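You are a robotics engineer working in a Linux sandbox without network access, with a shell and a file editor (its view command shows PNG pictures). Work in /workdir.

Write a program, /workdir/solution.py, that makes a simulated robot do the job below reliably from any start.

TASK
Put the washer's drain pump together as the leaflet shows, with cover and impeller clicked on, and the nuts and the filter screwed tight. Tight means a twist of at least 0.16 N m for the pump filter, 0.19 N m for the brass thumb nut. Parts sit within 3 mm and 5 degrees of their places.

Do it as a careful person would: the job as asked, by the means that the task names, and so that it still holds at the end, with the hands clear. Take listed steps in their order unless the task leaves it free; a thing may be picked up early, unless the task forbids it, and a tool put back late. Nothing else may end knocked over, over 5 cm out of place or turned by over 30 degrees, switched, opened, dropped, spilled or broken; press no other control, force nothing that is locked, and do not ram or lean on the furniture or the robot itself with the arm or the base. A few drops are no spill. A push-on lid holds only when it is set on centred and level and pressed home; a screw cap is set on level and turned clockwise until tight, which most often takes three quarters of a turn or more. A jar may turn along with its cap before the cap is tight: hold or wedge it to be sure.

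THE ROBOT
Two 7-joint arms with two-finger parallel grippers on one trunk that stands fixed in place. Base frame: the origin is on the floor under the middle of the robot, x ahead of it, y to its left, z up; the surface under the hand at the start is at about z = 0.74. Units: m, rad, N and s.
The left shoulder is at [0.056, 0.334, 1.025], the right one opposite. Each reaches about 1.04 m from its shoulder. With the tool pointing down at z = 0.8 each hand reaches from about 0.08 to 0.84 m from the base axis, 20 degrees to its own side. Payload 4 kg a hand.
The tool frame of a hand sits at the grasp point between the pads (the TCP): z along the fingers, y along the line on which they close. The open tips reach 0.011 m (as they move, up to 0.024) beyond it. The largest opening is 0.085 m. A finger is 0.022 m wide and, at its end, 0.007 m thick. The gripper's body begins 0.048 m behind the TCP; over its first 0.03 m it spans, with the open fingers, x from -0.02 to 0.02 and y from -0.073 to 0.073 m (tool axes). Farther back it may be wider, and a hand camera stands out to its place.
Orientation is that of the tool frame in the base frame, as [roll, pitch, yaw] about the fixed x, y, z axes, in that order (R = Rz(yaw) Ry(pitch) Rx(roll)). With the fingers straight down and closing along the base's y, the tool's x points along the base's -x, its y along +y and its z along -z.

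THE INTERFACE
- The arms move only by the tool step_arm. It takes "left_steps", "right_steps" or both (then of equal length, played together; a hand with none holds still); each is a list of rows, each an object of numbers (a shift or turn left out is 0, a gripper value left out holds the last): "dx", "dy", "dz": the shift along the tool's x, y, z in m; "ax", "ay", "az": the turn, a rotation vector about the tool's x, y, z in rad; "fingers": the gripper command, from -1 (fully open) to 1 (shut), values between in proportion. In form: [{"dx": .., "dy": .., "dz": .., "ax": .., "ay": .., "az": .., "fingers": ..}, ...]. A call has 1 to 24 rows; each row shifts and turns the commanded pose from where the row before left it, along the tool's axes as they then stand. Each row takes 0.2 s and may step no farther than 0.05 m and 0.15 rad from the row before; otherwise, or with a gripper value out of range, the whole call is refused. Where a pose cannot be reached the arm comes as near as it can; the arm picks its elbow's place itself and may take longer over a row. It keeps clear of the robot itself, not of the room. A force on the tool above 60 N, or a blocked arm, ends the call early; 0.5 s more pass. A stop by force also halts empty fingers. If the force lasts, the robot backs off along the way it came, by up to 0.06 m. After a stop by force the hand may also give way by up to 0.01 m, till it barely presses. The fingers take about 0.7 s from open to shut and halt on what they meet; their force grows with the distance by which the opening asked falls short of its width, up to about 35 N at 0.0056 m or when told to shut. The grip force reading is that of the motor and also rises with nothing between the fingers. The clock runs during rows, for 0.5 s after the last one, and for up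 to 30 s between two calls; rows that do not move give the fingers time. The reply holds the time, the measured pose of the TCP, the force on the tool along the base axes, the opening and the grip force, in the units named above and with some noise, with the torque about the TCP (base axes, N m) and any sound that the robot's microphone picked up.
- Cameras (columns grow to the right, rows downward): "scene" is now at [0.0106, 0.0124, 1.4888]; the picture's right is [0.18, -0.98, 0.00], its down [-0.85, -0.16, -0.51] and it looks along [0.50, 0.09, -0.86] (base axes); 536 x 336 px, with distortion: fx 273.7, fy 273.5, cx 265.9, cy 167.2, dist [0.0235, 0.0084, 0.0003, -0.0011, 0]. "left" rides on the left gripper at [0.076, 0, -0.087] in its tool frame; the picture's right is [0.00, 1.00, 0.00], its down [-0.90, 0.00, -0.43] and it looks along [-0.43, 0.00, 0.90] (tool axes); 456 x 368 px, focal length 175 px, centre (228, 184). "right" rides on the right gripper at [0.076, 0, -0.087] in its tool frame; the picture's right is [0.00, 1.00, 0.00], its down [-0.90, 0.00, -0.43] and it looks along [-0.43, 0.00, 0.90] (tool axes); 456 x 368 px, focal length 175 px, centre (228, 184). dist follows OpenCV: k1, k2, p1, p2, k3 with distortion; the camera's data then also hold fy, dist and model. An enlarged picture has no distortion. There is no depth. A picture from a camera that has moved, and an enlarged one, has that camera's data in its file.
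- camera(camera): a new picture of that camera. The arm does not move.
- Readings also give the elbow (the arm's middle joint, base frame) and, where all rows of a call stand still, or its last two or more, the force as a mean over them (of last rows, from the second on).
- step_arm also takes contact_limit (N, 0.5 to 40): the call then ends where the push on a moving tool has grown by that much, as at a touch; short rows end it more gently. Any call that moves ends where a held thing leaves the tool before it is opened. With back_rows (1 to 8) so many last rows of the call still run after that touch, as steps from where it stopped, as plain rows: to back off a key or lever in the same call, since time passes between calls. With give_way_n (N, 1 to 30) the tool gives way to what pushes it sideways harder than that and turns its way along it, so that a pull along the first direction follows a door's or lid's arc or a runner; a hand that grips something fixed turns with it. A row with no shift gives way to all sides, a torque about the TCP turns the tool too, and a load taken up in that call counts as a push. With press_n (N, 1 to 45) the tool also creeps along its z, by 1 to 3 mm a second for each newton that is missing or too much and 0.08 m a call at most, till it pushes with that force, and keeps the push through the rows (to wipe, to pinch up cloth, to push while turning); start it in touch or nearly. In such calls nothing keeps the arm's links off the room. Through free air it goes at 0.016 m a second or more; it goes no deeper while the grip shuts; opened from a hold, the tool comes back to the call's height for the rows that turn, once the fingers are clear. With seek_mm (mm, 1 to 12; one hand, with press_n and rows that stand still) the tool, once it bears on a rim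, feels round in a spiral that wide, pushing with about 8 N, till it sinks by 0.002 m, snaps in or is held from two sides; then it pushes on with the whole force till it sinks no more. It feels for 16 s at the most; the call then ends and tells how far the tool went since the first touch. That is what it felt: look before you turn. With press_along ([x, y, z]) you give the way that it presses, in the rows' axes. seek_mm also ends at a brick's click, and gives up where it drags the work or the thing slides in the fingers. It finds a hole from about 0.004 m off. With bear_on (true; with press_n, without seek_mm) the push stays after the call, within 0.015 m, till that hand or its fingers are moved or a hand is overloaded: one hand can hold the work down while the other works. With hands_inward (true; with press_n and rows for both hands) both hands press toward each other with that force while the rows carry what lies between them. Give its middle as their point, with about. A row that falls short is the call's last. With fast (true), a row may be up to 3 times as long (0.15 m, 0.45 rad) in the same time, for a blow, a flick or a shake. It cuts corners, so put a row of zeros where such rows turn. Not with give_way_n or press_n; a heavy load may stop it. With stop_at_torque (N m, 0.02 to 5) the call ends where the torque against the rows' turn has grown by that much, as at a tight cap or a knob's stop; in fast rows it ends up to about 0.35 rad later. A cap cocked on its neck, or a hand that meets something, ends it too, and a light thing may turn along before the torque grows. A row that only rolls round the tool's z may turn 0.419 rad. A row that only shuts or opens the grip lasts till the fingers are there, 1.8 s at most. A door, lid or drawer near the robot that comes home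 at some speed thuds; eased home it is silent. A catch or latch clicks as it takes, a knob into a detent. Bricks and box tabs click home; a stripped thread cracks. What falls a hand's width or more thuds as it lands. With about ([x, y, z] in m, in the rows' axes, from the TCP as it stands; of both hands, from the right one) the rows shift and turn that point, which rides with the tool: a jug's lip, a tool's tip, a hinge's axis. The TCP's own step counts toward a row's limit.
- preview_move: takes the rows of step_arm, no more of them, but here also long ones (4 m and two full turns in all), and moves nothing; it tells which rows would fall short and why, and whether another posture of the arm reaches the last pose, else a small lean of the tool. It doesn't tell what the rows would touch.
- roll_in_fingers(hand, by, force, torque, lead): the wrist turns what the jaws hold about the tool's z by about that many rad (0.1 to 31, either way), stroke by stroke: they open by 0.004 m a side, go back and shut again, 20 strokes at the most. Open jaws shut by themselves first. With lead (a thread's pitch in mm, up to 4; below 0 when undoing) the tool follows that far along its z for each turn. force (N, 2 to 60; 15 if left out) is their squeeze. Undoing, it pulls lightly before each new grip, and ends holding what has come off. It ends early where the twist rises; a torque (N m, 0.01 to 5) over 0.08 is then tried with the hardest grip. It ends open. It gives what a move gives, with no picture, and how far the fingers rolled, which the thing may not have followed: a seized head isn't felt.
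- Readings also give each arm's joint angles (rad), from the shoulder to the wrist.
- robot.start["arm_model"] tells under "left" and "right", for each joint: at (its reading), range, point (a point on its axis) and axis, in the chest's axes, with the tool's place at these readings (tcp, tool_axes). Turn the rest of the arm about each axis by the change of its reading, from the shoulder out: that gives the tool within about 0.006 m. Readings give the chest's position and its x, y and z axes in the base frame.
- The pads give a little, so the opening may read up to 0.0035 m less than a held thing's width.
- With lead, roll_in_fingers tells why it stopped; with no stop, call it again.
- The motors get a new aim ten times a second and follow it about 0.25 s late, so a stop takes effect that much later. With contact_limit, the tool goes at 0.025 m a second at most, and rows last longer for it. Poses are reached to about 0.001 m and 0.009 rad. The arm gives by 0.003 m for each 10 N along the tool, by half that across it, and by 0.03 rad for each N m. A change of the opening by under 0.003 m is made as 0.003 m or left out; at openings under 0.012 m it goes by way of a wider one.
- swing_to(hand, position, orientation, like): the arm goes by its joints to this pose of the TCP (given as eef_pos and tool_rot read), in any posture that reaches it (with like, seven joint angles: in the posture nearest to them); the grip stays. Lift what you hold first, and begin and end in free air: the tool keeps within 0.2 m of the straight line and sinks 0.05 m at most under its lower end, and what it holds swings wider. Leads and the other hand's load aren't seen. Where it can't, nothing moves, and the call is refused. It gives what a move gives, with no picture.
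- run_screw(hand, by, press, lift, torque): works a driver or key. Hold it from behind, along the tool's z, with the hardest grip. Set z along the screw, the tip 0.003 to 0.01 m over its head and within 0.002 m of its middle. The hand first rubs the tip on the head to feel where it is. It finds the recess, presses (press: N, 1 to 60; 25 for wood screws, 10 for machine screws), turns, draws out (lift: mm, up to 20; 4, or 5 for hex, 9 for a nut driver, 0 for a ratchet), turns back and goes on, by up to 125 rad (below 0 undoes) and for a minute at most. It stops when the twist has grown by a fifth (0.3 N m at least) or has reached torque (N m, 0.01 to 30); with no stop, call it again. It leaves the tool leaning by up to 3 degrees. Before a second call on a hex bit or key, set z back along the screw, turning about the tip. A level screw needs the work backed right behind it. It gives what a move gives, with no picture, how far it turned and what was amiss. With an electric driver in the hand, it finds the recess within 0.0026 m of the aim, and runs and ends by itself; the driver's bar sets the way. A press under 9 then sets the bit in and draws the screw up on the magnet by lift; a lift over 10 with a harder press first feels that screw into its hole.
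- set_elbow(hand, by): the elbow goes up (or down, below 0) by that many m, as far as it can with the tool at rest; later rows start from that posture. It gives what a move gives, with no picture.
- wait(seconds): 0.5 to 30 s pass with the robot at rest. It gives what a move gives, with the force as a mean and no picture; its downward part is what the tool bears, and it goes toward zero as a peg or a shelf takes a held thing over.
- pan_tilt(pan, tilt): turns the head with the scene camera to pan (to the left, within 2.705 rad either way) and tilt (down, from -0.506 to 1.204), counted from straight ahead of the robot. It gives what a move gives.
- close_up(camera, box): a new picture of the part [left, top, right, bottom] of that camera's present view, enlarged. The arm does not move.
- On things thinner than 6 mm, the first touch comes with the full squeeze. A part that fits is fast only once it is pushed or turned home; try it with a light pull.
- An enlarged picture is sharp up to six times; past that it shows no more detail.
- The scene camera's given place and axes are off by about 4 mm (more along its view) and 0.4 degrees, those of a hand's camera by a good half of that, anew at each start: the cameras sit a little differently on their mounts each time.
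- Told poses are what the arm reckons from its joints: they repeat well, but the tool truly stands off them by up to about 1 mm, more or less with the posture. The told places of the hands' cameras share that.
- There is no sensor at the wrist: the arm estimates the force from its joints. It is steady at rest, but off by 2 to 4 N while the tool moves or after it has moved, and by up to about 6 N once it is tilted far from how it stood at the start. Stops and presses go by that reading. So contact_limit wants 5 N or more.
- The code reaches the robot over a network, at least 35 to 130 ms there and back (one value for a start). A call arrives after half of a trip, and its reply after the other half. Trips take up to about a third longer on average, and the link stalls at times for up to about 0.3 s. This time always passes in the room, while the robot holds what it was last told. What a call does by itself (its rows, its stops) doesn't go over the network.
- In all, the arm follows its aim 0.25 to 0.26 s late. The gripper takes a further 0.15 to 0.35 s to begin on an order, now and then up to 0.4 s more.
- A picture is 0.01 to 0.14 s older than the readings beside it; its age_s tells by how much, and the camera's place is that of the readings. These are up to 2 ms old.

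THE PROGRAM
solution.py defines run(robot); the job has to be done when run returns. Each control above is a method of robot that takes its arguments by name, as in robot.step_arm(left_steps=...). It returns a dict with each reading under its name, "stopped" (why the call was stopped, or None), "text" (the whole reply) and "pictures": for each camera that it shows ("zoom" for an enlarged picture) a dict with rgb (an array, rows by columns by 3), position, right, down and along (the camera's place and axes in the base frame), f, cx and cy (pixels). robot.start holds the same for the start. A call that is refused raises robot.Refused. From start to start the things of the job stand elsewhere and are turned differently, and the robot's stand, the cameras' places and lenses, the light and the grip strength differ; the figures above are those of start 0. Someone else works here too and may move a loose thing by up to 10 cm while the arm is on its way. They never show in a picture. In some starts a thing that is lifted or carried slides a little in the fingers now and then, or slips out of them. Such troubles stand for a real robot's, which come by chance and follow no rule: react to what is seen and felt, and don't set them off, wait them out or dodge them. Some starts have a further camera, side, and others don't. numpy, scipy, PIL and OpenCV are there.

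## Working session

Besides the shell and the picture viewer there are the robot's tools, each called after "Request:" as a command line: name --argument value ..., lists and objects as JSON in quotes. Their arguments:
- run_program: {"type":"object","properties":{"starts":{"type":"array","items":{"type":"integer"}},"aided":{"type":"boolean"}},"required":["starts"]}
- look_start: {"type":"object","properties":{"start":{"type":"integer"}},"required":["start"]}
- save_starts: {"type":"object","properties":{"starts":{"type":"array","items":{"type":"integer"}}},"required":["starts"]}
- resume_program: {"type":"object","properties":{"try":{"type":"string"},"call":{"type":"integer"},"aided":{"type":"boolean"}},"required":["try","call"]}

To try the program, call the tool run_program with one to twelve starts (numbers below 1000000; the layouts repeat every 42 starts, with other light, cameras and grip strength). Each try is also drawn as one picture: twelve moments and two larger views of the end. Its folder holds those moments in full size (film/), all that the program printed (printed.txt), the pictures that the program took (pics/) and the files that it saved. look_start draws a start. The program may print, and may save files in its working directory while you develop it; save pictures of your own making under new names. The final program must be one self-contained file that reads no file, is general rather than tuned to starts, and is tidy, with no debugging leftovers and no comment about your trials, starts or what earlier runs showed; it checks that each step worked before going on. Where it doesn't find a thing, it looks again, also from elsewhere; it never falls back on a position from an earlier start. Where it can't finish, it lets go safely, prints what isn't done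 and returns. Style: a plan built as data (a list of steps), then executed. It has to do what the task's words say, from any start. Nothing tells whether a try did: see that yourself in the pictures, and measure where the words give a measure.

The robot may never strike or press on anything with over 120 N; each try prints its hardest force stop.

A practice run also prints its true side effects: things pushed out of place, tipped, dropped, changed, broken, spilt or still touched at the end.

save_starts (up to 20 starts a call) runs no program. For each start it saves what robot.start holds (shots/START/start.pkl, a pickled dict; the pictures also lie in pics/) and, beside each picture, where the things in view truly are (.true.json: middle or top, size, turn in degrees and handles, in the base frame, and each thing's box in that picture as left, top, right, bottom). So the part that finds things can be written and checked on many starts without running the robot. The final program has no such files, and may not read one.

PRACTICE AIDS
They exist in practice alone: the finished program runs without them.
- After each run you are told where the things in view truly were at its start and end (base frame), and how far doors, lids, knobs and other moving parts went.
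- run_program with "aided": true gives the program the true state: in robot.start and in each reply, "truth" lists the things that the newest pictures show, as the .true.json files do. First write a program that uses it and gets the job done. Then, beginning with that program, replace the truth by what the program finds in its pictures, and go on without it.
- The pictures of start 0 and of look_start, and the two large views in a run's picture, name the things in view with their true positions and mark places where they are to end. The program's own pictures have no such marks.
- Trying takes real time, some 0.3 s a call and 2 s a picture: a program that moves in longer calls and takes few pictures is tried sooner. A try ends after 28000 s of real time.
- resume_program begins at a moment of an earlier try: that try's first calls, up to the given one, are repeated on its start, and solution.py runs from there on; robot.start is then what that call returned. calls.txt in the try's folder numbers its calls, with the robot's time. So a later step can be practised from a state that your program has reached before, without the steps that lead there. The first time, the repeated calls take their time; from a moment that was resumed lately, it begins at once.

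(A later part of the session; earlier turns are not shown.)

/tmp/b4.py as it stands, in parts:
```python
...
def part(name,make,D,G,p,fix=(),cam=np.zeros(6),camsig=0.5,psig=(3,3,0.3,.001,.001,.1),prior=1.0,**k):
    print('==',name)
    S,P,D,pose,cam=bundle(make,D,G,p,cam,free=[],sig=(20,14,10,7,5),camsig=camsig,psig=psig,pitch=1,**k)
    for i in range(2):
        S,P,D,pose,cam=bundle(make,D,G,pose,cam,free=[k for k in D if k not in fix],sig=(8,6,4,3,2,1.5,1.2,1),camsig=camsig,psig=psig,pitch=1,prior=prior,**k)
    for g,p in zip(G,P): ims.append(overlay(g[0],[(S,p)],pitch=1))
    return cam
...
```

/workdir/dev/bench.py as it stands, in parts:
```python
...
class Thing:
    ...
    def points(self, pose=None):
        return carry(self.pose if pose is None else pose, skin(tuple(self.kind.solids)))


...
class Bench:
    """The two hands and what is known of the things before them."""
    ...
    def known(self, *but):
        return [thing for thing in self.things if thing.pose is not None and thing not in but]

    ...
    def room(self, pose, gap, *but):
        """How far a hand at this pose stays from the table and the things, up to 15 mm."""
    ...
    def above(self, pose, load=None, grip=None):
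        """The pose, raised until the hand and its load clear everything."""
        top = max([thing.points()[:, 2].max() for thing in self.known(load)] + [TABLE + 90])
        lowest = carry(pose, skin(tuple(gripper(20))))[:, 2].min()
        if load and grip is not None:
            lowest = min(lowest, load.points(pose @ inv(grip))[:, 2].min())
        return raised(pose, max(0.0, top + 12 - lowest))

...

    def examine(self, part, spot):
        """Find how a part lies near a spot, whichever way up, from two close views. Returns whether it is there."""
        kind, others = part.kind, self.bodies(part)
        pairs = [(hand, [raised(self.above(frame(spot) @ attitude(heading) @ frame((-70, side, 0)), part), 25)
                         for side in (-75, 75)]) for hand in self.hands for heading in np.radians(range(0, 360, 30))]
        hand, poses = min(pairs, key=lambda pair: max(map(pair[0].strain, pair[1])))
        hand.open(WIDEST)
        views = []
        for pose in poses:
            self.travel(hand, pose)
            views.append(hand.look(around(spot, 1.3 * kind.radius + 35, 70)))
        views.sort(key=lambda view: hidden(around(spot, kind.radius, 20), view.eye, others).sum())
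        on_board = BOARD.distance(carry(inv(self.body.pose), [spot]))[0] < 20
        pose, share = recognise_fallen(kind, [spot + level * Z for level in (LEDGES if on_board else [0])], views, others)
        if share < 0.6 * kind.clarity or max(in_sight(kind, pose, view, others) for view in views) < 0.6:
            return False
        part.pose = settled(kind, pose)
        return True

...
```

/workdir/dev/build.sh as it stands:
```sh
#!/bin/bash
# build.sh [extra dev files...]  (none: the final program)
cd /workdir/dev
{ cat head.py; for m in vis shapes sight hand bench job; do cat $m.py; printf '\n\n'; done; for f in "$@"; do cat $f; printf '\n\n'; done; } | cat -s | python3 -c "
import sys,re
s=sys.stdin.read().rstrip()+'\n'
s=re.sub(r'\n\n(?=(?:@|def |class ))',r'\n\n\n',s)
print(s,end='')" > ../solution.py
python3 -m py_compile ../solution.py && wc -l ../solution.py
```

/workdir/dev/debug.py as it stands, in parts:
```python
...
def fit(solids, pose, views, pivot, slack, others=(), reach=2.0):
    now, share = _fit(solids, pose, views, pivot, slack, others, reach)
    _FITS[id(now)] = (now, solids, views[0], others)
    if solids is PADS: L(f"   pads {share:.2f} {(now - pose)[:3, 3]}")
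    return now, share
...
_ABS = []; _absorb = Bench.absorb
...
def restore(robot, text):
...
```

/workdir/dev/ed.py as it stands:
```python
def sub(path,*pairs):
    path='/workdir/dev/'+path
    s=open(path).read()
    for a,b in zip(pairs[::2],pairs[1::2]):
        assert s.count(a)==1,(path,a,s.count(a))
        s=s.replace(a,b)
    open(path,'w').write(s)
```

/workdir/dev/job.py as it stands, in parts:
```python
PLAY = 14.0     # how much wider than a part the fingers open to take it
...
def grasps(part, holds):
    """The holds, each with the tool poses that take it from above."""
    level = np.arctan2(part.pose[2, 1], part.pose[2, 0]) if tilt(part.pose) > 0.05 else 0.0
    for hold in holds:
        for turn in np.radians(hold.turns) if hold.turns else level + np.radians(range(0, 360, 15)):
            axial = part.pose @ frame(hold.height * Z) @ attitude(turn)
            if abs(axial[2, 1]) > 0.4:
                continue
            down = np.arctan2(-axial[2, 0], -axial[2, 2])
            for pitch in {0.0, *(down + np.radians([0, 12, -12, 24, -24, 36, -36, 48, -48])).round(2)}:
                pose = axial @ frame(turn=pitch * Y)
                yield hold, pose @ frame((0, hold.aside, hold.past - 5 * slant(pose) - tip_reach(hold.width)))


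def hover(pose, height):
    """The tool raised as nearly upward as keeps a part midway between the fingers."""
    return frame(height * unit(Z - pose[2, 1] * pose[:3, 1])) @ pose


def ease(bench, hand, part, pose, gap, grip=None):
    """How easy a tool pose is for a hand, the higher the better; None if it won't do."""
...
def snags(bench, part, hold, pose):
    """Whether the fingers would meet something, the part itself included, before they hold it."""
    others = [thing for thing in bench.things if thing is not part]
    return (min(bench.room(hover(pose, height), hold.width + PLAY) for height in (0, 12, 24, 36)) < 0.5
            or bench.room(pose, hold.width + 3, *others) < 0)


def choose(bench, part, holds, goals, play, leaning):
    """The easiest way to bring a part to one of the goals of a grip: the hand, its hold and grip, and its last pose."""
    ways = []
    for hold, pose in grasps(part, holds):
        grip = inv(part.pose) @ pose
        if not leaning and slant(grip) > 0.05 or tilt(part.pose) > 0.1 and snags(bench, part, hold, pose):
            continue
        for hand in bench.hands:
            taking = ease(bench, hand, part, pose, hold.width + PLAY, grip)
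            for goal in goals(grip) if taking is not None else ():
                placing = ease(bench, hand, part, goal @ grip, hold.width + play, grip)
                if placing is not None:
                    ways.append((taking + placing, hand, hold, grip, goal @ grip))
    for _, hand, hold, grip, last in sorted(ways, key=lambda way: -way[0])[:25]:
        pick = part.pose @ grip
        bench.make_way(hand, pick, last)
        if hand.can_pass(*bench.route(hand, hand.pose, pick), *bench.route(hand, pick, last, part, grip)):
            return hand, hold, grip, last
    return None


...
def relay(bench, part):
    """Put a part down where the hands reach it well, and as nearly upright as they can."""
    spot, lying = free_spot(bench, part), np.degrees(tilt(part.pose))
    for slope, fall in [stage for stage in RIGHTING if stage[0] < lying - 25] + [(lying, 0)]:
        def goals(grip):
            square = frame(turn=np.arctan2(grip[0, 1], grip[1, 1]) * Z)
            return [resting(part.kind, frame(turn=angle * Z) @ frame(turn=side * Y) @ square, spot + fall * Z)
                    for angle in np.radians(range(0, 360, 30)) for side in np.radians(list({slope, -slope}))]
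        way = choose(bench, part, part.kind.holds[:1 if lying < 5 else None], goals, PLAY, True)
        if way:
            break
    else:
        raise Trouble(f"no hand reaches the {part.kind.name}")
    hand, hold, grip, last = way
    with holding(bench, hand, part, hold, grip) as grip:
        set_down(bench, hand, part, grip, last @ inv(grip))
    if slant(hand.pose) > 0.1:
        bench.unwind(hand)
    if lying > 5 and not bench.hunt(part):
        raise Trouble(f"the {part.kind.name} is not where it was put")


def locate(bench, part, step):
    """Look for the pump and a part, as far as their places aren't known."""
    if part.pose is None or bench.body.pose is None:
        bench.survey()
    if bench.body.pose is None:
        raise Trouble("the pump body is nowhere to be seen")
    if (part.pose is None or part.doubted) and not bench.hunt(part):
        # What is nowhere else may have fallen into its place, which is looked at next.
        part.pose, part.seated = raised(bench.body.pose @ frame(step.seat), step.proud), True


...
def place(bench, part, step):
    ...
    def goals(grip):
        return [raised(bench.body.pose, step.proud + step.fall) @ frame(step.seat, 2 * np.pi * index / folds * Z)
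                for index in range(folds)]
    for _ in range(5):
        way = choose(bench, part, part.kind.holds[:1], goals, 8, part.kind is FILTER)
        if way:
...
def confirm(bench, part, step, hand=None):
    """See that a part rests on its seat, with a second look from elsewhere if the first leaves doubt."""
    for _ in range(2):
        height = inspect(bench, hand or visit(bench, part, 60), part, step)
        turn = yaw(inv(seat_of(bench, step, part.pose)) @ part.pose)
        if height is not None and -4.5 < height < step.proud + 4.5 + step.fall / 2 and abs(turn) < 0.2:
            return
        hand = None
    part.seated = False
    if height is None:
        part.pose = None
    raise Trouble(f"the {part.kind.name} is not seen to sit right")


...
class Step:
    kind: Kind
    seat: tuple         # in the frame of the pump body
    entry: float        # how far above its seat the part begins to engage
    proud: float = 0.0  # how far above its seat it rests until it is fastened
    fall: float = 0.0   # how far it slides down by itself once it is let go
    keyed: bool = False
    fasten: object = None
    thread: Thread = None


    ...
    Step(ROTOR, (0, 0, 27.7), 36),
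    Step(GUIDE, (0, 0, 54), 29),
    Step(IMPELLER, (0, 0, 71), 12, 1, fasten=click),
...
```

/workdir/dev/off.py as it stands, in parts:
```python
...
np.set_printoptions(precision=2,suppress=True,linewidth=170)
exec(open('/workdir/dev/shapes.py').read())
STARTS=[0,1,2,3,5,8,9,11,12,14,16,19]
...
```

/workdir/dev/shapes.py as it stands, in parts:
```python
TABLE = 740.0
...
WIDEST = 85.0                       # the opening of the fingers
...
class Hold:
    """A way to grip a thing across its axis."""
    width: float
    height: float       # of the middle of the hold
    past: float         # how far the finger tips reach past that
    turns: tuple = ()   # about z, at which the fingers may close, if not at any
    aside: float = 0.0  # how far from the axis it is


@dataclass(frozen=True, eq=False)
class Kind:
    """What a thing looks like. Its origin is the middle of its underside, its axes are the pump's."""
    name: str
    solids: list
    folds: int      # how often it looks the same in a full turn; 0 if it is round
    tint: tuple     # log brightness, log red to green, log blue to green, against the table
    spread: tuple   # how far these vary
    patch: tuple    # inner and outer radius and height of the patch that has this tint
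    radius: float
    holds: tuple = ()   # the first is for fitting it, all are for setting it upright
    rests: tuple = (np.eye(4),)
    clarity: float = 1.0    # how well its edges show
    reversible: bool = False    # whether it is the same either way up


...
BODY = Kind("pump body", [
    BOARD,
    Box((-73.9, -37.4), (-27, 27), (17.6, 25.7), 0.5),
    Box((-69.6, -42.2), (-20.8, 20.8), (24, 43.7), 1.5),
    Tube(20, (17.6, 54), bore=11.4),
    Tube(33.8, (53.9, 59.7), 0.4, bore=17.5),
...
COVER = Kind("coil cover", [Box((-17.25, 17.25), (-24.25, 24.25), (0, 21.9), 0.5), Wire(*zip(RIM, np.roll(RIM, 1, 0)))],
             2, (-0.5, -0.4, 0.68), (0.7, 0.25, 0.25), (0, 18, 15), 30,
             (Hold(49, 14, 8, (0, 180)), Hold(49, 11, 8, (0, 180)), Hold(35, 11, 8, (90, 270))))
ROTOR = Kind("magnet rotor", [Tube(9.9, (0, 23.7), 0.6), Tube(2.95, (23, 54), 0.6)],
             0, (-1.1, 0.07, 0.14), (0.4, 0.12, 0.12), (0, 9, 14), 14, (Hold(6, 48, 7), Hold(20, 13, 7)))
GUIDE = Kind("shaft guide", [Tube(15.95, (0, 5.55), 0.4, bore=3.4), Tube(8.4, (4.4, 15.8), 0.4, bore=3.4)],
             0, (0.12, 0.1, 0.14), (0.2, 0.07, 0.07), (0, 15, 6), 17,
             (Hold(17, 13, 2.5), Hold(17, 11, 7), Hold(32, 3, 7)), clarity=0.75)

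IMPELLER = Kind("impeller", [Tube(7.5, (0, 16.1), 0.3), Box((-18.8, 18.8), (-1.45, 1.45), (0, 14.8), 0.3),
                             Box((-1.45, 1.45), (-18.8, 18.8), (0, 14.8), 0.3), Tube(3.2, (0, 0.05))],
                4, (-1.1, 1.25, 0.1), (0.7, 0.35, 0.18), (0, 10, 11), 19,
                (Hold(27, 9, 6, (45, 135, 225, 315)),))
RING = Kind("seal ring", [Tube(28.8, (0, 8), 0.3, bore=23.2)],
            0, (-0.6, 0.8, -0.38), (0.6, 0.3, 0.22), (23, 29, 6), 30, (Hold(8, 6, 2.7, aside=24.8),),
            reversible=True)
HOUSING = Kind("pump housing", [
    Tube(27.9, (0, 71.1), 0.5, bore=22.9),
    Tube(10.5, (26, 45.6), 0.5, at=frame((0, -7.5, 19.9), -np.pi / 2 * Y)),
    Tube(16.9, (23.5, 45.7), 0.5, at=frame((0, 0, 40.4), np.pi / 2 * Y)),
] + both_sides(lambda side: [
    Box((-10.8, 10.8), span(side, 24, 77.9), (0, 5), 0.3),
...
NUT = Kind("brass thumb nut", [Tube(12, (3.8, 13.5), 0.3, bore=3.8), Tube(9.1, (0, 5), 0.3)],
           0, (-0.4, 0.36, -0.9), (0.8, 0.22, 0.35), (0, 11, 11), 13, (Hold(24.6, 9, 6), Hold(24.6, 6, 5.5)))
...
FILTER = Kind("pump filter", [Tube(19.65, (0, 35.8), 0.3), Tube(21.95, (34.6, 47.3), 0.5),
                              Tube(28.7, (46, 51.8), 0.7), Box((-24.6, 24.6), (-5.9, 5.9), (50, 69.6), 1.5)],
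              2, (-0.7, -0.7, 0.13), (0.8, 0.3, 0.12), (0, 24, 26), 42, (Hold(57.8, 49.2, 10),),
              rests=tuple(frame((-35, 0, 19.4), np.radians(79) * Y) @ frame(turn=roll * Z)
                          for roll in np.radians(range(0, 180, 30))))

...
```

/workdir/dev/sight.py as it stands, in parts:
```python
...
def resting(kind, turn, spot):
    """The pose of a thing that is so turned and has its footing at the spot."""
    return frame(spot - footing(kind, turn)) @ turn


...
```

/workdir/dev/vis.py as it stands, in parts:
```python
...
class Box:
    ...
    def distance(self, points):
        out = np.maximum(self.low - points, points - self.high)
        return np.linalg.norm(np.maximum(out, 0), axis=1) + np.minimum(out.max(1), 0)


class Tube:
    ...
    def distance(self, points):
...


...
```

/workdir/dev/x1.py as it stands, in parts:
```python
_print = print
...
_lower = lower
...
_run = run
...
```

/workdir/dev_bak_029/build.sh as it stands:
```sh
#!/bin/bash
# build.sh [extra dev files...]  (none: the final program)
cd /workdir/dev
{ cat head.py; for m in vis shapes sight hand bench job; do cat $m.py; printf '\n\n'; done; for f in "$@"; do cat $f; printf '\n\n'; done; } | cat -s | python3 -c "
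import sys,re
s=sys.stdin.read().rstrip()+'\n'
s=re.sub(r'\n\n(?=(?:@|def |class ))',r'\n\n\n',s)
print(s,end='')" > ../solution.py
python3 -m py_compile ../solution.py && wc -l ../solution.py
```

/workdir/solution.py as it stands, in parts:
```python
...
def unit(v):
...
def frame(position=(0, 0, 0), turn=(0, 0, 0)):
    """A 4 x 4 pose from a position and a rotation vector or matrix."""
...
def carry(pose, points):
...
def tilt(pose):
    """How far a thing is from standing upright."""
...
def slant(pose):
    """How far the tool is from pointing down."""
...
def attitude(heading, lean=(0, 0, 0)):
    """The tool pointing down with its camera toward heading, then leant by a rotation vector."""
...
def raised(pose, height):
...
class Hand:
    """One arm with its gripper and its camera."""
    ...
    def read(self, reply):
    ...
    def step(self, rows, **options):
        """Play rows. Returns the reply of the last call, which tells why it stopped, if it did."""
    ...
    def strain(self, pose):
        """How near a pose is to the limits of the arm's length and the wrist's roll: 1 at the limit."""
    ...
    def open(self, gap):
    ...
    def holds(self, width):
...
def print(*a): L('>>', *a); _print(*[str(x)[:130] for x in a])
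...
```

View /tmp/m.png

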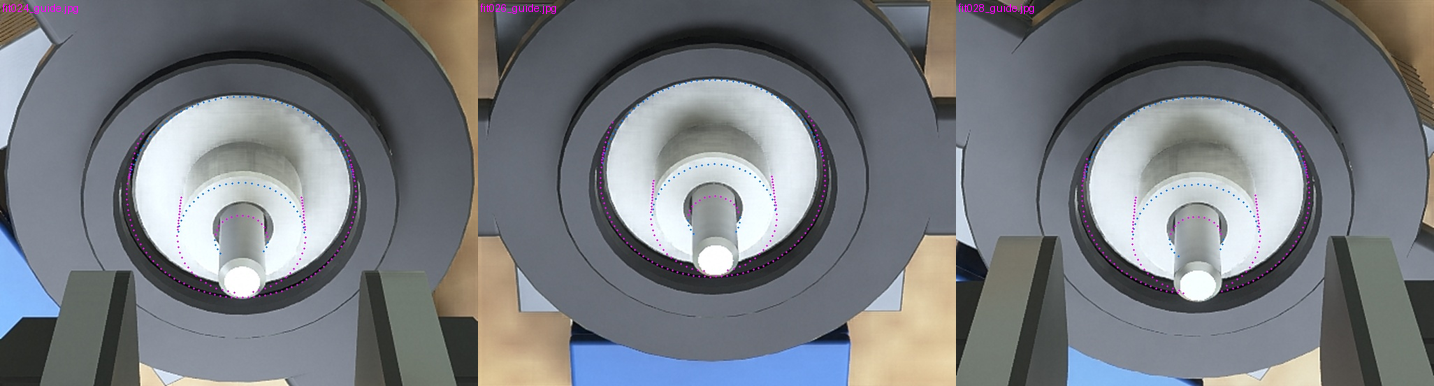

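```bash
cd /workdir/dev; cat > /tmp/p3.py <<'EOF'
exec(open('/workdir/dev/ed.py').read())
sub('shapes.py',
'''    aside: float = 0.0  # how far from the axis it is
''', '''    aside: float = 0.0  # how far from the axis it is
    leans: bool = True  # whether the tool may lean against the axis
''',
'(Hold(17, 13, 2.5), Hold(17, 11, 7), Hold(32, 3, 7))', '(Hold(17, 13, 2.5, leans=False), Hold(17, 12, 5), Hold(17, 11, 7), Hold(32, 3, 7))',
'''(0, 24, 26), 42, (Hold(57.8, 49.2, 10),),
''', '''(0, 24, 26), 42,
              (Hold(57.8, 49.2, 10), Hold(39.5, 21, 9), Hold(39.5, 10, 9)),
''',
'the first is for fitting it, all are for setting it upright', 'the first is for fitting it, all are for moving it')
sub('job.py',
'''            for pitch in {0.0, *(down + np.radians([0, 12, -12, 24, -24, 36, -36, 48, -48])).round(2)}:
''', '''            for pitch in {0.0, *(down + np.radians(range(-48, 49, 12) if hold.leans else [])).round(2)}:
''',
'''        if not leaning and slant(grip) > 0.05 or tilt(part.pose) > 0.1 and snags(bench, part, hold, pose):
''', '''        if not leaning and slant(grip) > 0.05 or (leaning or tilt(part.pose) > 0.1) and snags(bench, part, hold, pose):
''',
'part.kind.holds[:1 if lying < 5 else None], goals', 'part.kind.holds, goals',
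'''def locate(bench, part, step):''', '''def within_grasp(bench, part):
    return any(ease(bench, hand, part, pose, hold.width + PLAY) is not None and not snags(bench, part, hold, pose)
               for hold, pose in grasps(part, part.kind.holds) for hand in bench.hands)


def clear_way(bench, part, step):
    """Move aside the parts that this one would hem in once it is on the pump."""
    lying, part.pose = part.pose, bench.body.pose @ frame(step.seat)
    hemmed = [other for other in bench.known(bench.body, part) if not within_grasp(bench, other)]
    part.pose = lying
    for other in hemmed:
        if within_grasp(bench, other):
            relay(bench, other)


def locate(bench, part, step):''',
'''                for index in range(folds)]
    for _ in range(5):''', '''                for index in range(folds)]
    clear_way(bench, part, step)
    for _ in range(5):''',
'''-4.5 < height < step.proud + 4.5 + step.fall / 2''', '''-step.blur < height < step.proud + step.blur + step.fall / 2''',
'''    keyed: bool = False
''', '''    blur: float = 4.5   # how far off its height may look
    keyed: bool = False
''',
'Step(GUIDE, (0, 0, 54), 29)', 'Step(GUIDE, (0, 0, 54), 29, blur=9)')
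sub('bench.py',
'''        pairs = [(hand, [raised(self.above(frame(spot) @ attitude(heading) @ frame((-70, side, 0)), part), 25)
                         for side in (-50, 50)]) for hand in self.hands for heading in np.radians(range(0, 360, 30))]
        hand, poses = min(pairs, key=lambda pair: max(map(pair[0].strain, pair[1])))
        hand.open(WIDEST)
''', '''        hand, poses = self.viewpoints(spot, part)
        hand.open(WIDEST)
''',
'''    def examine(self, part, spot):''', '''    def viewpoints(self, spot, part):
        """The hand that looks at a spot most easily, and two poses to look from, leaning outward if it is far."""
        ways = []
        for hand in self.hands:
            outward = unit((spot - hand.shoulder) * (1, 1, 0))
            for lean in (0, 0.2, 0.4, 0.6):
                for heading in np.arctan2(outward[1], outward[0]) + np.radians(range(-90, 91, 30)):
                    middle = frame(spot - 150 * lean * outward) @ attitude(heading, lean * np.cross(outward, Z))
                    poses = [raised(self.above(middle @ frame((-70, side, 0)), part), 25) for side in (-75, 75)]
                    ways.append((max(0.8, *map(hand.strain, poses)) + 0.1 * lean + abs(heading) / 100, hand, poses))
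        return min(ways, key=lambda way: way[0])[1:]

    def examine(self, part, spot):''')
EOF
python3 /tmp/p3.py; ./build.sh debug.py; cat > /workdir/dev/offb.py <<'EOF'
import os, sys, time
os.chdir('/tmp'); exec(open('/workdir/solution.py').read())
def L(*a): print(*a)
Hand.can_pass = lambda s, *a: True
Bench.make_way = lambda s, *a: None
def state(run, tag):
    _ABS.clear(); return restore(None, open(f'/workdir/runs/{run}/state_{tag}.txt').read())
def ways(bench, part):
    return [(hand.side[0], hold.width, hold.height, round(np.degrees(slant(pose)))) for hold, pose in grasps(part, part.kind.holds) for hand in bench.hands
            if ease(bench, hand, part, pose, hold.width + PLAY) is not None and not snags(bench, part, hold, pose)]
EOF
cat > /tmp/t2.py <<'EOF'
exec(open('/workdir/dev/offb.py').read())
for tag in ('done0', 'done4', 'done5', 'done7'):
    b = state('029_start10', tag); f = b.things[-1]; t = time.time(); print(tag, f.pose[:3, 3], ways(b, f), round(time.time() - t, 1))
b = state('029_start12', 'done7'); f = b.things[-1]
f.pose = frame((823.8, 120, 759.1), np.radians([-87.1, -8.5, 79.1])); print(ways(b, f))
for spot in [(795, 141), (850, 100), (860, -200), (300, 0), (250, 300), (700, 600), (600, -550)]:
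    hand, poses = b.viewpoints(np.array([*spot, TABLE]), f)
    cams = [carry(inv(p @ hand.mount), [(*spot, TABLE)])[0] for p in poses]
    print(spot, hand.side, [round(hand.strain(p), 2) for p in poses], round(np.degrees(slant(poses[0]))), [p[:3, 3] for p in poses], [np.degrees(np.arctan2(c[:2], c[2])) for c in cams], [round(b.room(p, 85, f)) for p in poses])
EOF
python3 /tmp/t2.py
```

```text
1578 ../solution.py
done0 [717.7 -16.1 758.8] [('r', 39.5, 21, 50), ('r', 39.5, 21, 50), ('r', 39.5, 10, 50)] 0.3
done4 [717.7 -16.1 758.8] [('r', 39.5, 21, 50), ('r', 39.5, 21, 50), ('r', 39.5, 10, 50)] 0.4
done5 [717.7 -16.1 758.8] [('r', 39.5, 21, 50), ('r', 39.5, 21, 50), ('r', 39.5, 10, 50)] 0.4
done7 [717.7 -16.1 758.8] [('r', 39.5, 21, 50), ('r', 39.5, 21, 50), ('r', 39.5, 10, 50)] 0.4
[('l', 39.5, 21, 19), ('l', 39.5, 10, 24), ('l', 39.5, 10, 19)]Traceback (most recent call last):
  File "/tmp/p3.py", line 47, in <module>
    sub('bench.py',
    ~~~^^^^^^^^^^^^
    '''        pairs = [(hand, [raised(self.above(frame(spot) @ attitude(heading) @ frame((-70, side, 0)), part), 25)
    ^^^^^^^^^^^^^^^^^^^^^^^^^^^^^^^^^^^^^^^^^^^^^^^^^^^^^^^^^^^^^^^^^^^^^^^^^^^^^^^^^^^^^^^^^^^^^^^^^^^^^^^^^^^^^^^^^
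    ...<17 lines>...
    
    
        def examine(self, part, spot):''')
        ^^^^^^^^^^^^^^^^^^^^^^^^^^^^^^^^^^
  File "<string>", line 5, in sub
AssertionError: ('/workdir/dev/bench.py', '        pairs = [(hand, [raised(self.above(frame(spot) @ attitude(heading) @ frame((-70, side, 0)), part), 25)\n                         for side in (-50, 50)]) for hand in self.hands for heading in np.radians(range(0, 360, 30))]\n        hand, poses = min(pairs, key=lambda pair: max(map(pair[0].strain, pair[1])))\n        hand.open(WIDEST)\n', 0)
Traceback (most recent call last):
  File "/tmp/t2.py", line 7, in <module>
    hand, poses = b.viewpoints(np.array([*spot, TABLE]), f)
                  ^^^^^^^^^^^^
AttributeError: 'Bench' object has no attribute 'viewpoints'
```

```bash
cd /workdir/dev; python3 - <<'EOF'
s=open('/tmp/p3.py').read()
s="exec(open('/workdir/dev/ed.py').read())\n"+s[s.index("sub('bench.py'"):].replace('(-50, 50)','(-75, 75)')
exec(s)
EOF
./build.sh debug.py; python3 /tmp/t2.py | tail -7; cat > /tmp/t3.py <<'EOF'
exec(open('/workdir/dev/offb.py').read())
for tag in ('done0', 'done7'):
    b = state('029_start10', tag); f = b.things[-1]; print(tag, b.body.pose[:3, 3], f.pose[:3, 2])
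    for hold, pose in grasps(f, f.kind.holds):
        if abs(pose[2, 1]) < 0.1 and pose[0, 2] < 0.2 and carry(pose, X)[1] > pose[1, 3]:
            others = [t for t in b.things if t is not f]
            print(hold.width, hold.height, round(np.degrees(slant(pose))), pose[:3, 2], [round(h.strain(pose), 2) for h in b.hands], 'room', round(b.room(pose, hold.width + PLAY, f), 1), [round(b.room(hover(pose, z), hold.width + PLAY), 1) for z in (0, 12, 24, 36)], round(b.room(pose, hold.width + 3, *others), 1))
EOF
python3 /tmp/t3.py | head -60
```

```text
1588 ../solution.py
(795, 141) left [np.float64(0.49), np.float64(0.49)] 11 [array([718.7, 238.6, 942.1]), array([680.6,  93.5, 942.1])] [array([ 14.7, -21.6]), array([-15. , -21.6])] [15, 15]
(850, 100) left [np.float64(0.2), np.float64(0.62)] 23 [array([714.3, 171.4, 944.3]), array([743.7,  27.2, 944.3])] [array([  9.8, -18.5]), array([-17.2, -19.7])] [15, 15]
(860, -200) right [np.float64(0.79), np.float64(0.79)] 11 [array([ 750.3, -142.5,  942.1]), array([ 775.3, -290.4,  942.1])] [array([ 14.9, -21.8]), array([-14.8, -21.9])] [15, 15]
(300, 0) right [np.float64(0.54), np.float64(0.48)] 0 [array([237.4,  81.3, 941.2]), array([223.2, -68. , 941.2])] [array([ 16. , -24.3]), array([-16. , -24.4])] [15, 15]
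(250, 300) right [np.float64(0.76), np.float64(0.24)] 0 [array([147.6, 306.2, 941.2]), array([250.8, 197.4, 941.2])] [array([ 16. , -24.3]), array([-16. , -24.4])] [15, 15]
(700, 600) left [np.float64(0.65), np.float64(0.65)] 0 [array([606.7, 642.6, 941.2]), array([663.9, 504. , 941.2])] [array([ 15.8, -24.1]), array([-16.1, -24.1])] [15, 15]
(600, -550) right [np.float64(0.2), np.float64(0.3)] 0 [array([ 520. , -485.8,  941.2]), array([ 541.5, -634.2,  941.2])] [array([ 16. , -24.3]), array([-16. , -24.4])] [15, 15]
done0 [648.4  19.8 739.5] [0.1 1.  0.2]
57.8 49.2 79 [-0.1 -1.  -0.2] [np.float64(1.03), np.float64(2.85)] room -267.0 [np.float64(-267.0), np.float64(-207.0), np.float64(-147.0), np.float64(-87.0)] -267.0
57.8 49.2 48 [-0.1 -0.7 -0.7] [np.float64(0.82), np.float64(2.32)] room 0.7 [np.float64(0.7), np.float64(1.1), np.float64(-0.8), np.float64(3.0)] 1.8
57.8 49.2 12 [-0.  -0.2 -1. ] [np.float64(0.95), np.float64(1.53)] room -2.5 [np.float64(-2.5), np.float64(-2.0), np.float64(-0.5), np.float64(1.0)] 1.9
57.8 49.2 24 [-0.  -0.4 -0.9] [np.float64(0.86), np.float64(1.8)] room -1.8 [np.float64(-1.8), np.float64(-1.5), np.float64(-2.1), np.float64(1.7)] 1.9
57.8 49.2 36 [-0.1 -0.6 -0.8] [np.float64(0.82), np.float64(2.07)] room -0.9 [np.float64(-0.9), np.float64(-0.1), np.float64(-1.6), np.float64(2.8)] 1.8
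57.8 49.2 0 [ 0.  0. -1.] [np.float64(1.07), np.float64(1.26)] room -2.2 [np.float64(-2.2), np.float64(-2.5), np.float64(-2.3), np.float64(-0.4)] 2.1
57.8 49.2 12 [ 0.   0.2 -1. ] [np.float64(1.22), np.float64(1.01)] room -2.6 [np.float64(-2.6), np.float64(-2.0), np.float64(-0.9), np.float64(0.2)] 2.0
57.8 49.2 24 [ 0.   0.4 -0.9] [np.float64(1.4), np.float64(0.8)] room -3.1 [np.float64(-3.1), np.float64(-2.1), np.float64(-1.8), np.float64(-0.2)] 1.9
57.8 49.2 36 [ 0.1  0.6 -0.8] [np.float64(1.58), np.float64(0.63)] room -4.1 [np.float64(-4.1), np.float64(-2.0), np.float64(-1.8), np.float64(-0.7)] 1.8
57.8 49.2 48 [ 0.1  0.7 -0.7] [np.float64(1.77), np.float64(0.53)] room -2.6 [np.float64(-2.6), np.float64(-2.5), np.float64(-2.5), np.float64(-1.4)] 1.8
39.5 21 79 [-0.1 -1.  -0.2] [np.float64(1.02), np.float64(2.74)] room -290.0 [np.float64(-290.0), np.float64(-230.0), np.float64(-170.0), np.float64(-110.0)] -290.0
39.5 21 48 [-0.1 -0.7 -0.7] [np.float64(0.82), np.float64(2.2)] room -2.6 [np.float64(-2.6), np.float64(-2.5), np.float64(-0.0), np.float64(3.2)] -2.5
39.5 21 12 [-0.  -0.2 -1. ] [np.float64(0.99), np.float64(1.42)] room -1.1 [np.float64(-1.1), np.float64(-1.6), np.float64(0.8), np.float64(4.5)] 0.1
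39.5 21 24 [-0.  -0.4 -0.9] [np.float64(0.89), np.float64(1.69)] room -2.2 [np.float64(-2.2), np.float64(-1.3), np.float64(-0.2), np.float64(4.5)] -0.5
39.5 21 36 [-0.1 -0.6 -0.8] [np.float64(0.83), np.float64(1.95)] room -2.9 [np.float64(-2.9), np.float64(-2.2), np.float64(0.1), np.float64(4.5)] -1.8
39.5 21 0 [ 0.  0. -1.] [np.float64(1.13), np.float64(1.16)] room -2.5 [np.float64(-2.5), np.float64(-1.8), np.float64(0.4), np.float64(4.5)] 1.1
39.5 21 12 [ 0.   0.2 -1. ] [np.float64(1.3), np.float64(0.92)] room -1.1 [np.float64(-1.1), np.float64(-1.2), np.float64(1.6), np.float64(4.5)] 1.4
39.5 21 24 [ 0.   0.4 -0.9] [np.float64(1.49), np.float64(0.71)] room -2.2 [np.float64(-2.2), np.float64(-2.2), np.float64(2.5), np.float64(4.5)] 1.4
39.5 21 36 [ 0.1  0.6 -0.8] [np.float64(1.69), np.float64(0.56)] room -1.8 [np.float64(-1.8), np.float64(-1.1), np.float64(3.6), np.float64(4.5)] 1.4
39.5 21 48 [ 0.1  0.7 -0.7] [np.float64(1.89), np.float64(0.55)] room -4.2 [np.float64(-4.2), np.float64(-1.1), np.float64(0.2), np.float64(4.8)] 1.4
39.5 10 79 [-0.1 -1.  -0.2] [np.float64(1.02), np.float64(2.68)] room -300.5 [np.float64(-300.5), np.float64(-240.5), np.float64(-180.5), np.float64(-120.5)] -300.5
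39.5 10 48 [-0.1 -0.7 -0.7] [np.float64(0.83), np.float64(2.15)] room -3.9 [np.float64(-3.9), np.float64(-2.9), np.float64(-2.4), np.float64(0.2)] -2.6
39.5 10 12 [-0.  -0.2 -1. ] [np.float64(1.01), np.float64(1.37)] room -3.2 [np.float64(-3.2), np.float64(-2.1), np.float64(-0.0), np.float64(5.0)] 1.4
39.5 10 24 [-0.  -0.4 -0.9] [np.float64(0.9), np.float64(1.64)] room -3.3 [np.float64(-3.3), np.float64(-2.7), np.float64(-2.3), np.float64(4.9)] 0.5
39.5 10 36 [-0.1 -0.6 -0.8] [np.float64(0.84), np.float64(1.9)] room -3.8 [np.float64(-3.8), np.float64(-2.2), np.float64(-1.9), np.float64(3.2)] -1.4
39.5 10 0 [ 0.  0. -1.] [np.float64(1.15), np.float64(1.12)] room -2.9 [np.float64(-2.9), np.float64(-1.9), np.float64(0.9), np.float64(5.1)] 1.4
39.5 10 12 [ 0.   0.2 -1. ] [np.float64(1.33), np.float64(0.88)] room -3.2 [np.float64(-3.2), np.float64(-2.6), np.float64(1.6), np.float64(5.1)] 1.5
39.5 10 24 [ 0.   0.4 -0.9] [np.float64(1.52), np.float64(0.68)] room -3.2 [np.float64(-3.2), np.float64(-0.6), np.float64(3.9), np.float64(5.6)] 1.4
39.5 10 36 [ 0.1  0.6 -0.8] [np.float64(1.73), np.float64(0.54)] room -3.9 [np.float64(-3.9), np.float64(0.0), np.float64(2.4), np.float64(6.0)] 1.4
39.5 10 48 [ 0.1  0.7 -0.7] [np.float64(1.93), np.float64(0.56)] room -4.7 [np.float64(-4.7), np.float64(-3.8), np.float64(0.6), np.float64(2.3)] 1.4
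done7 [650.2  20.1 740.2] [0.1 1.  0.2]
57.8 49.2 79 [-0.1 -1.  -0.2] [np.float64(1.03), np.float64(2.85)] room -267.0 [np.float64(-267.0), np.float64(-207.0), np.float64(-147.0), np.float64(-87.0)] -267.0
57.8 49.2 48 [-0.1 -0.7 -0.7] [np.float64(0.82), np.float64(2.32)] room -1.4 [np.float64(-1.4), np.float64(-1.3), np.float64(-2.1), np.float64(-0.1)] 1.8
57.8 49.2 12 [-0.  -0.2 -1. ] [np.float64(0.95), np.float64(1.53)] room -5.5 [np.float64(-5.5), np.float64(-6.7), np.float64(-8.1), np.float64(-9.8)] 1.9
57.8 49.2 24 [-0.  -0.4 -0.9] [np.float64(0.86), np.float64(1.8)] room -2.6 [np.float64(-2.6), np.float64(-2.6), np.float64(-2.8), np.float64(-3.1)] 1.9
57.8 49.2 36 [-0.1 -0.6 -0.8] [np.float64(0.82), np.float64(2.07)] room -2.3 [np.float64(-2.3), np.float64(-1.4), np.float64(-2.1), np.float64(1.4)] 1.8
57.8 49.2 0 [ 0.  0. -1.] [np.float64(1.07), np.float64(1.26)] room -9.2 [np.float64(-9.2), np.float64(-10.5), np.float64(-9.7), np.float64(-9.8)] 2.1
57.8 49.2 12 [ 0.   0.2 -1. ] [np.float64(1.22), np.float64(1.01)] room -6.4 [np.float64(-6.4), np.float64(-10.0), np.float64(-3.9), np.float64(-2.9)] 2.0
57.8 49.2 24 [ 0.   0.4 -0.9] [np.float64(1.4), np.float64(0.8)] room -10.0 [np.float64(-10.0), np.float64(-9.9), np.float64(-6.0), np.float64(-3.4)] 1.9
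57.8 49.2 36 [ 0.1  0.6 -0.8] [np.float64(1.58), np.float64(0.63)] room -5.3 [np.float64(-5.3), np.float64(-8.1), np.float64(-9.5), np.float64(-9.6)] 1.8
57.8 49.2 48 [ 0.1  0.7 -0.7] [np.float64(1.77), np.float64(0.53)] room -3.3 [np.float64(-3.3), np.float64(-2.4), np.float64(-3.9), np.float64(-10.7)] 1.8
39.5 21 79 [-0.1 -1.  -0.2] [np.float64(1.02), np.float64(2.74)] room -290.0 [np.float64(-290.0), np.float64(-230.0), np.float64(-170.0), np.float64(-110.0)] -290.0
39.5 21 48 [-0.1 -0.7 -0.7] [np.float64(0.82), np.float64(2.2)] room -3.4 [np.float64(-3.4), np.float64(-2.4), np.float64(-2.4), np.float64(-6.2)] -2.5
39.5 21 12 [-0.  -0.2 -1. ] [np.float64(0.99), np.float64(1.42)] room -6.2 [np.float64(-6.2), np.float64(-10.2), np.float64(-4.1), np.float64(-3.7)] 0.1
39.5 21 24 [-0.  -0.4 -0.9] [np.float64(0.89), np.float64(1.69)] room -10.2 [np.float64(-10.2), np.float64(-10.1), np.float64(-9.4), np.float64(-7.3)] -0.5
39.5 21 36 [-0.1 -0.6 -0.8] [np.float64(0.83), np.float64(1.95)] room -2.9 [np.float64(-2.9), np.float64(-2.7), np.float64(-8.1), np.float64(-10.4)] -1.8
39.5 21 0 [ 0.  0. -1.] [np.float64(1.13), np.float64(1.16)] room -8.2 [np.float64(-8.2), np.float64(-10.3), np.float64(-6.0), np.float64(-9.2)] 1.1
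39.5 21 12 [ 0.   0.2 -1. ] [np.float64(1.3), np.float64(0.92)] room -7.1 [np.float64(-7.1), np.float64(-7.5), np.float64(-9.4), np.float64(-11.0)] 1.4
39.5 21 24 [ 0.   0.4 -0.9] [np.float64(1.49), np.float64(0.71)] room -3.6 [np.float64(-3.6), np.float64(-2.4), np.float64(-2.4), np.float64(-5.4)] 1.4
39.5 21 36 [ 0.1  0.6 -0.8] [np.float64(1.69), np.float64(0.56)] room -2.6 [np.float64(-2.6), np.float64(-2.6), np.float64(-0.4), np.float64(-0.4)] 1.4
39.5 21 48 [ 0.1  0.7 -0.7] [np.float64(1.89), np.float64(0.55)] room -4.1 [np.float64(-4.1), np.float64(-2.8), np.float64(-2.3), np.float64(0.1)] 1.4
39.5 10 79 [-0.1 -1.  -0.2] [np.float64(1.02), np.float64(2.68)] room -300.5 [np.float64(-300.5), np.float64(-240.5), np.float64(-180.5), np.float64(-120.5)] -300.5
39.5 10 48 [-0.1 -0.7 -0.7] [np.float64(0.83), np.float64(2.15)] room -5.5 [np.float64(-5.5), np.float64(-2.7), np.float64(-3.3), np.float64(-10.3)] -2.6
39.5 10 12 [-0.  -0.2 -1. ] [np.float64(1.01), np.float64(1.37)] room -5.3 [np.float64(-5.3), np.float64(-9.8), np.float64(-8.3), np.float64(-8.0)] 1.4
39.5 10 24 [-0.  -0.4 -0.9] [np.float64(0.9), np.float64(1.64)] room -9.3 [np.float64(-9.3), np.float64(-9.9), np.float64(-7.5), np.float64(-2.3)] 0.5
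39.5 10 36 [-0.1 -0.6 -0.8] [np.float64(0.84), np.float64(1.9)] room -5.8 [np.float64(-5.8), np.float64(-9.2), np.float64(-8.7), np.float64(-9.5)] -1.4
39.5 10 0 [ 0.  0. -1.] [np.float64(1.15), np.float64(1.12)] room -9.4 [np.float64(-9.4), np.float64(-10.3), np.float64(-7.3), np.float64(-11.0)] 1.4
39.5 10 12 [ 0.   0.2 -1. ] [np.float64(1.33), np.float64(0.88)] room -9.8 [np.float64(-9.8), np.float64(-2.4), np.float64(-2.4), np.float64(-3.5)] 1.5
39.5 10 24 [ 0.   0.4 -0.9] [np.float64(1.52), np.float64(0.68)] room -4.1 [np.float64(-4.1), np.float64(-2.0), np.float64(1.4), np.float64(1.4)] 1.4
```

```bash
cd /workdir/dev; cat > /tmp/p4.py <<'EOF'
exec(open('/workdir/dev/ed.py').read())
sub('shapes.py',
'''    """A way to grip a thing across its axis."""
''', '''    """A way to grip a thing."""
''',
'''    leans: bool = True  # whether the tool may lean against the axis
''', '''    leans: bool = True  # whether the tool may lean against the axis
    endwise: bool = False   # whether the fingers close along the axis instead of across it
    play: float = 14.0  # how much wider the fingers open to take it
''',
'(Hold(57.8, 49.2, 10), Hold(39.5, 21, 9), Hold(39.5, 10, 9))', '(Hold(57.8, 49.2, 10), Hold(39.5, 21, 9), Hold(39.5, 10, 9), Hold(70, 35, 6, endwise=True))')
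sub('job.py',
'''        for turn in np.radians(hold.turns) if hold.turns else level + np.radians(range(0, 360, 15)):
            axial = part.pose @ frame(hold.height * Z) @ attitude(turn)
''', '''        angles = np.radians(hold.turns) if hold.turns else level + np.radians(range(0, 360, 15))
        for turn in [frame(turn=side * np.pi / 2 * X) for side in (1, -1)] if hold.endwise else map(attitude, angles):
            axial = part.pose @ frame(hold.height * Z) @ turn
''')
EOF
python3 /tmp/p4.py; ./build.sh debug.py; cat > /tmp/t4.py <<'EOF'
exec(open('/workdir/dev/offb.py').read())
from multiprocessing import Pool
def job(args):
    global PLAY
    kind, run = args
    rng = np.random.default_rng(1); out = []
    bs = [state(run, tag) for tag in ('done0', 'done7')]
    kind = [COVER, ROTOR, GUIDE, IMPELLER, RING, HOUSING, NUT, FILTER][kind]
    for b in bs: b.things = [b.body]
    while len(out) < 40:
        spot = carry(bs[0].body.pose, (rng.uniform(-170, 170), rng.uniform(-170, 170), 0)); spot[2] = TABLE
        pose = resting(kind, frame(turn=rng.uniform(0, 7) * Z) @ kind.rests[rng.integers(len(kind.rests))], spot)
        part = Thing(kind, pose); pts = carry(inv(bs[0].body.pose), part.points())
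        gap = min(s.distance(carry(inv(s.at), pts)).min() for s in BODY.solids)
        if not 1 < gap < 25: continue
        row = []
        for b in bs:
            b.things = [b.body, part]
            for PLAY in (14, 8): row.append(within_grasp(b, part))
        out.append(row + [gap, *(spot - bs[0].body.pose[:3, 3])[:2]])
    out = np.array(out)
    return f"{kind.name:16s} {run} bare14/8 whole14/8 {out[:, :4].mean(0).round(2).tolist()} fails(bare8): {out[out[:, 1] == 0][:5, 4:].round().tolist()}"
with Pool(2) as p:
    for l in p.imap(job, [(k, '029_start10') for k in range(8)]): print(l)
EOF
time python3 /tmp/t4.py
```

```text
1591 ../solution.py
coil cover       029_start10 bare14/8 whole14/8 [0.98, 0.98, 0.82, 0.82] fails(bare8): [[3.0, 77.0, -6.0]]
magnet rotor     029_start10 bare14/8 whole14/8 [1.0, 1.0, 0.98, 0.98] fails(bare8): []
shaft guide      029_start10 bare14/8 whole14/8 [0.98, 1.0, 0.92, 0.92] fails(bare8): []
impeller         029_start10 bare14/8 whole14/8 [0.95, 0.98, 0.78, 0.78] fails(bare8): [[3.0, 64.0, 0.0]]
seal ring        029_start10 bare14/8 whole14/8 [1.0, 1.0, 0.98, 0.98] fails(bare8): []
pump housing     029_start10 bare14/8 whole14/8 [1.0, 1.0, 1.0, 1.0] fails(bare8): []
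brass thumb nut  029_start10 bare14/8 whole14/8 [0.98, 0.98, 0.78, 0.85] fails(bare8): [[6.0, 62.0, -21.0]]
pump filter      029_start10 bare14/8 whole14/8 [1.0, 1.0, 0.95, 0.95] fails(bare8): []
real	0m36.405s
user	0m56.539s
sys	0m0.039s
```

```bash
cd /workdir/dev; cat > /tmp/p5.py <<'EOF'
exec(open('/workdir/dev/ed.py').read())
sub('shapes.py', '''    play: float = 14.0  # how much wider the fingers open to take it
''', '')
sub('job.py',
''' + [(lying, 0)]:
        def goals(grip):
            square = frame(turn=np.arctan2(grip[0, 1], grip[1, 1]) * Z)
            return [resting(part.kind, frame(turn=angle * Z) @ frame(turn=side * Y) @ square, spot + fall * Z)
                    for angle in np.radians(range(0, 360, 30)) for side in np.radians(list({slope, -slope}))]
''', ''' + [(None, 0)]:
        def goals(grip):
            square = frame(turn=np.arctan2(grip[0, 1], grip[1, 1]) * Z)
            leans = [part.pose] if slope is None else [frame(turn=np.radians(side) * Y) @ square for side in {slope, -slope}]
            return [resting(part.kind, frame(turn=angle * Z) @ lean, spot + fall * Z)
                    for angle in np.radians(range(0, 360, 30)) for lean in leans]
''',
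'''    """Move aside the parts that this one would hem in once it is on the pump."""
    lying, part.pose = part.pose, bench.body.pose @ frame(step.seat)
    hemmed = [other for other in bench.known(bench.body, part) if not within_grasp(bench, other)]
    part.pose = lying
    for other in hemmed:
        if within_grasp(bench, other):
            relay(bench, other)
''', '''    """Move aside the parts that this one would hem in once it is on the pump, or one that hems it in."""
    loose = bench.known(bench.body, part)
    lying, part.pose = part.pose, bench.body.pose @ frame(step.seat)
    hemmed = [other for other in loose if not within_grasp(bench, other)]
    part.pose = lying
    if not within_grasp(bench, part):
        hemmed += sorted(loose, key=lambda other: np.linalg.norm((other.pose - lying)[:2, 3]))[:1]
    for other in hemmed:
        if within_grasp(bench, other):
            relay(bench, other)
''')
EOF
python3 /tmp/p5.py; ./build.sh debug.py x1.py; cat > /workdir/dev/stats.py <<'EOF'
import sys,glob,re,collections
d=collections.defaultdict(list)
for f in sorted(glob.glob(f'/workdir/runs/{sys.argv[1]}_start*/log.txt')):
    s=f.split('start')[1].split('/')[0]
    for l in open(f):
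        m=re.match(r'\s+fit(\d+) (\w+) share ([\d.]+) .*\] (\w+) \[',l)
        if m: d[m[4],m[2]].append((int(100*float(m[3])),s,m[1]))
for k in sorted(d):
    if k[0]=='recognise': continue
    v=sorted(d[k]); print(k,len(v),'med',v[len(v)//2][0],' '.join(f'{a}@{b}/{c}' for a,b,c in v[:4]))
EOF
python3 stats.py 029; cd ..; for s in 6 8 9 10 11 12 13 14 15 16; do echo -n "$s: "; awk '/choose/{p=$3} /seek_mm/{printf "seek(%s) ", p} /lower False/{printf "FAIL "}' runs/029_start$s/log.txt; echo; done; grep -h "true-prior" runs/029_start*/log.txt | python3 -c "
import sys,re,collections,numpy as np
d=collections.defaultdict(list)
for l in sys.stdin:
    m=re.match(r'\s+aim (.*) true-prior \[(.*?)\] tilt (\d+).*true-fit \[(.*?)\]',l)
    if m: d[m[1]].append([*map(float,m[2].split()),*map(float,m[4].split()),float(m[3])])
np.set_printoptions(precision=1,suppress=True,linewidth=150)
for k,v in d.items(): v=np.array(v); print(k,len(v),'mean',v.mean(0),'maxabs',np.abs(v).max(0))
"
```

```text
1615 ../solution.py
('aim', 'cover') 11 med 78 74@9/27 75@12/15 77@16/15 78@13/13
('aim', 'filter') 10 med 86 75@9/69 81@15/63 82@11/98 83@16/57
('aim', 'guide') 13 med 78 72@13/22 73@6/23 75@14/38 77@15/30
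('aim', 'housing') 17 med 78 41@12/48 53@12/46 56@12/44 61@13/39
('aim', 'impeller') 13 med 91 77@14/48 88@8/29 90@11/57 90@11/59
('aim', 'nut') 25 med 90 87@12/77 87@14/80 88@13/44 88@6/64
('aim', 'ring') 11 med 90 86@13/31 86@16/33 87@10/33 87@9/45
('aim', 'rotor') 13 med 72 60@12/20 62@10/20 62@16/20 67@12/22
('inspect', 'cover') 10 med 99 96@11/42 97@14/17 99@10/16 99@13/14
('inspect', 'filter') 24 med 88 81@16/62 82@13/61 83@11/101 83@6/74
('inspect', 'guide') 13 med 70 54@13/23 61@16/25 63@9/37 65@6/24
('inspect', 'housing') 10 med 78 60@13/40 68@16/38 70@6/54 73@12/65
('inspect', 'impeller') 10 med 96 94@16/29 95@12/35 95@13/27 95@15/35
('inspect', 'nut') 60 med 84 77@12/71 77@13/47 77@15/57 77@16/47
('inspect', 'ring') 16 med 91 76@13/32 81@9/46 82@10/36 82@14/54
('inspect', 'rotor') 10 med 87 79@12/25 80@13/19 81@15/27 83@16/21
('sight_pump', 'body') 169 med 81 50@14/82 56@14/77 66@13/43 67@11/88
('take', 'cover') 15 med 97 2@11/26 14@9/13 94@12/13 94@9/25
('take', 'filter') 9 med 89 82@12/82 82@13/56 83@11/96 83@15/61
('take', 'guide') 14 med 88 57@6/30 63@6/28 81@14/35 82@10/22
('take', 'housing') 15 med 76 69@14/59 72@12/42 72@13/37 72@6/49
('take', 'impeller') 10 med 95 94@10/26 94@12/32 94@13/24 94@16/26
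('take', 'nut') 24 med 87 78@11/83 81@14/76 82@13/49 82@14/66
('take', 'ring') 10 med 97 95@14/51 95@16/31 96@10/31 96@6/45
('take', 'rotor') 11 med 91 88@10/18 88@16/18 89@11/44 89@13/16
6: seek(cover) 
8: 
9: seek(guide) 
10: seek(thumb) 
11: 
12: seek(housing) FAIL seek(thumb) 
13: seek(thumb) seek(thumb) 
14: seek(guide) seek(tilt) FAIL 
15: 
16: 
coil cover 11 mean [-0.8  0.3  0.3 -0.9  0.3 -0.2  0.1] maxabs [2.2 1.8 4.8 2.  1.8 0.8 1. ]
magnet rotor 13 mean [-1.3 -0.1  0.6 -1.2 -0.1  0.9  0.2] maxabs [6.2 1.5 8.8 6.4 1.2 9.1 1. ]
shaft guide 13 mean [-1.3 -0.1  0.3 -0.8 -0.3 -0.1  0. ] maxabs [2.4 1.6 2.5 1.9 1.8 1.1 0. ]
impeller 13 mean [-0.5 -0.4 -0.5 -0.6 -0.5 -0.5  0.3] maxabs [2.7 2.4 3.1 1.6 2.3 2.3 3. ]
seal ring 11 mean [ 0.1  0.1 -0.6 -0.3 -0.5 -0.1  0.3] maxabs [1.8 1.1 1.8 1.8 2.1 0.9 1. ]
pump housing 17 mean [-1.   0.1  0.4 -1.   0.2  0.3  0.5] maxabs [4.6 1.5 6.6 4.6 1.4 1.3 9. ]
brass thumb nut 25 mean [-0.6 -0.   0.1 -0.4 -0.1 -0.1  0.4] maxabs [2.7 1.9 3.2 2.3 2.1 1.1 1. ]
pump filter 10 mean [-0.8  0.2  0.6 -0.6  0.3  0.2  0.9] maxabs [2.5 1.8 2.2 2.3 1.1 1.1 2. ]
```

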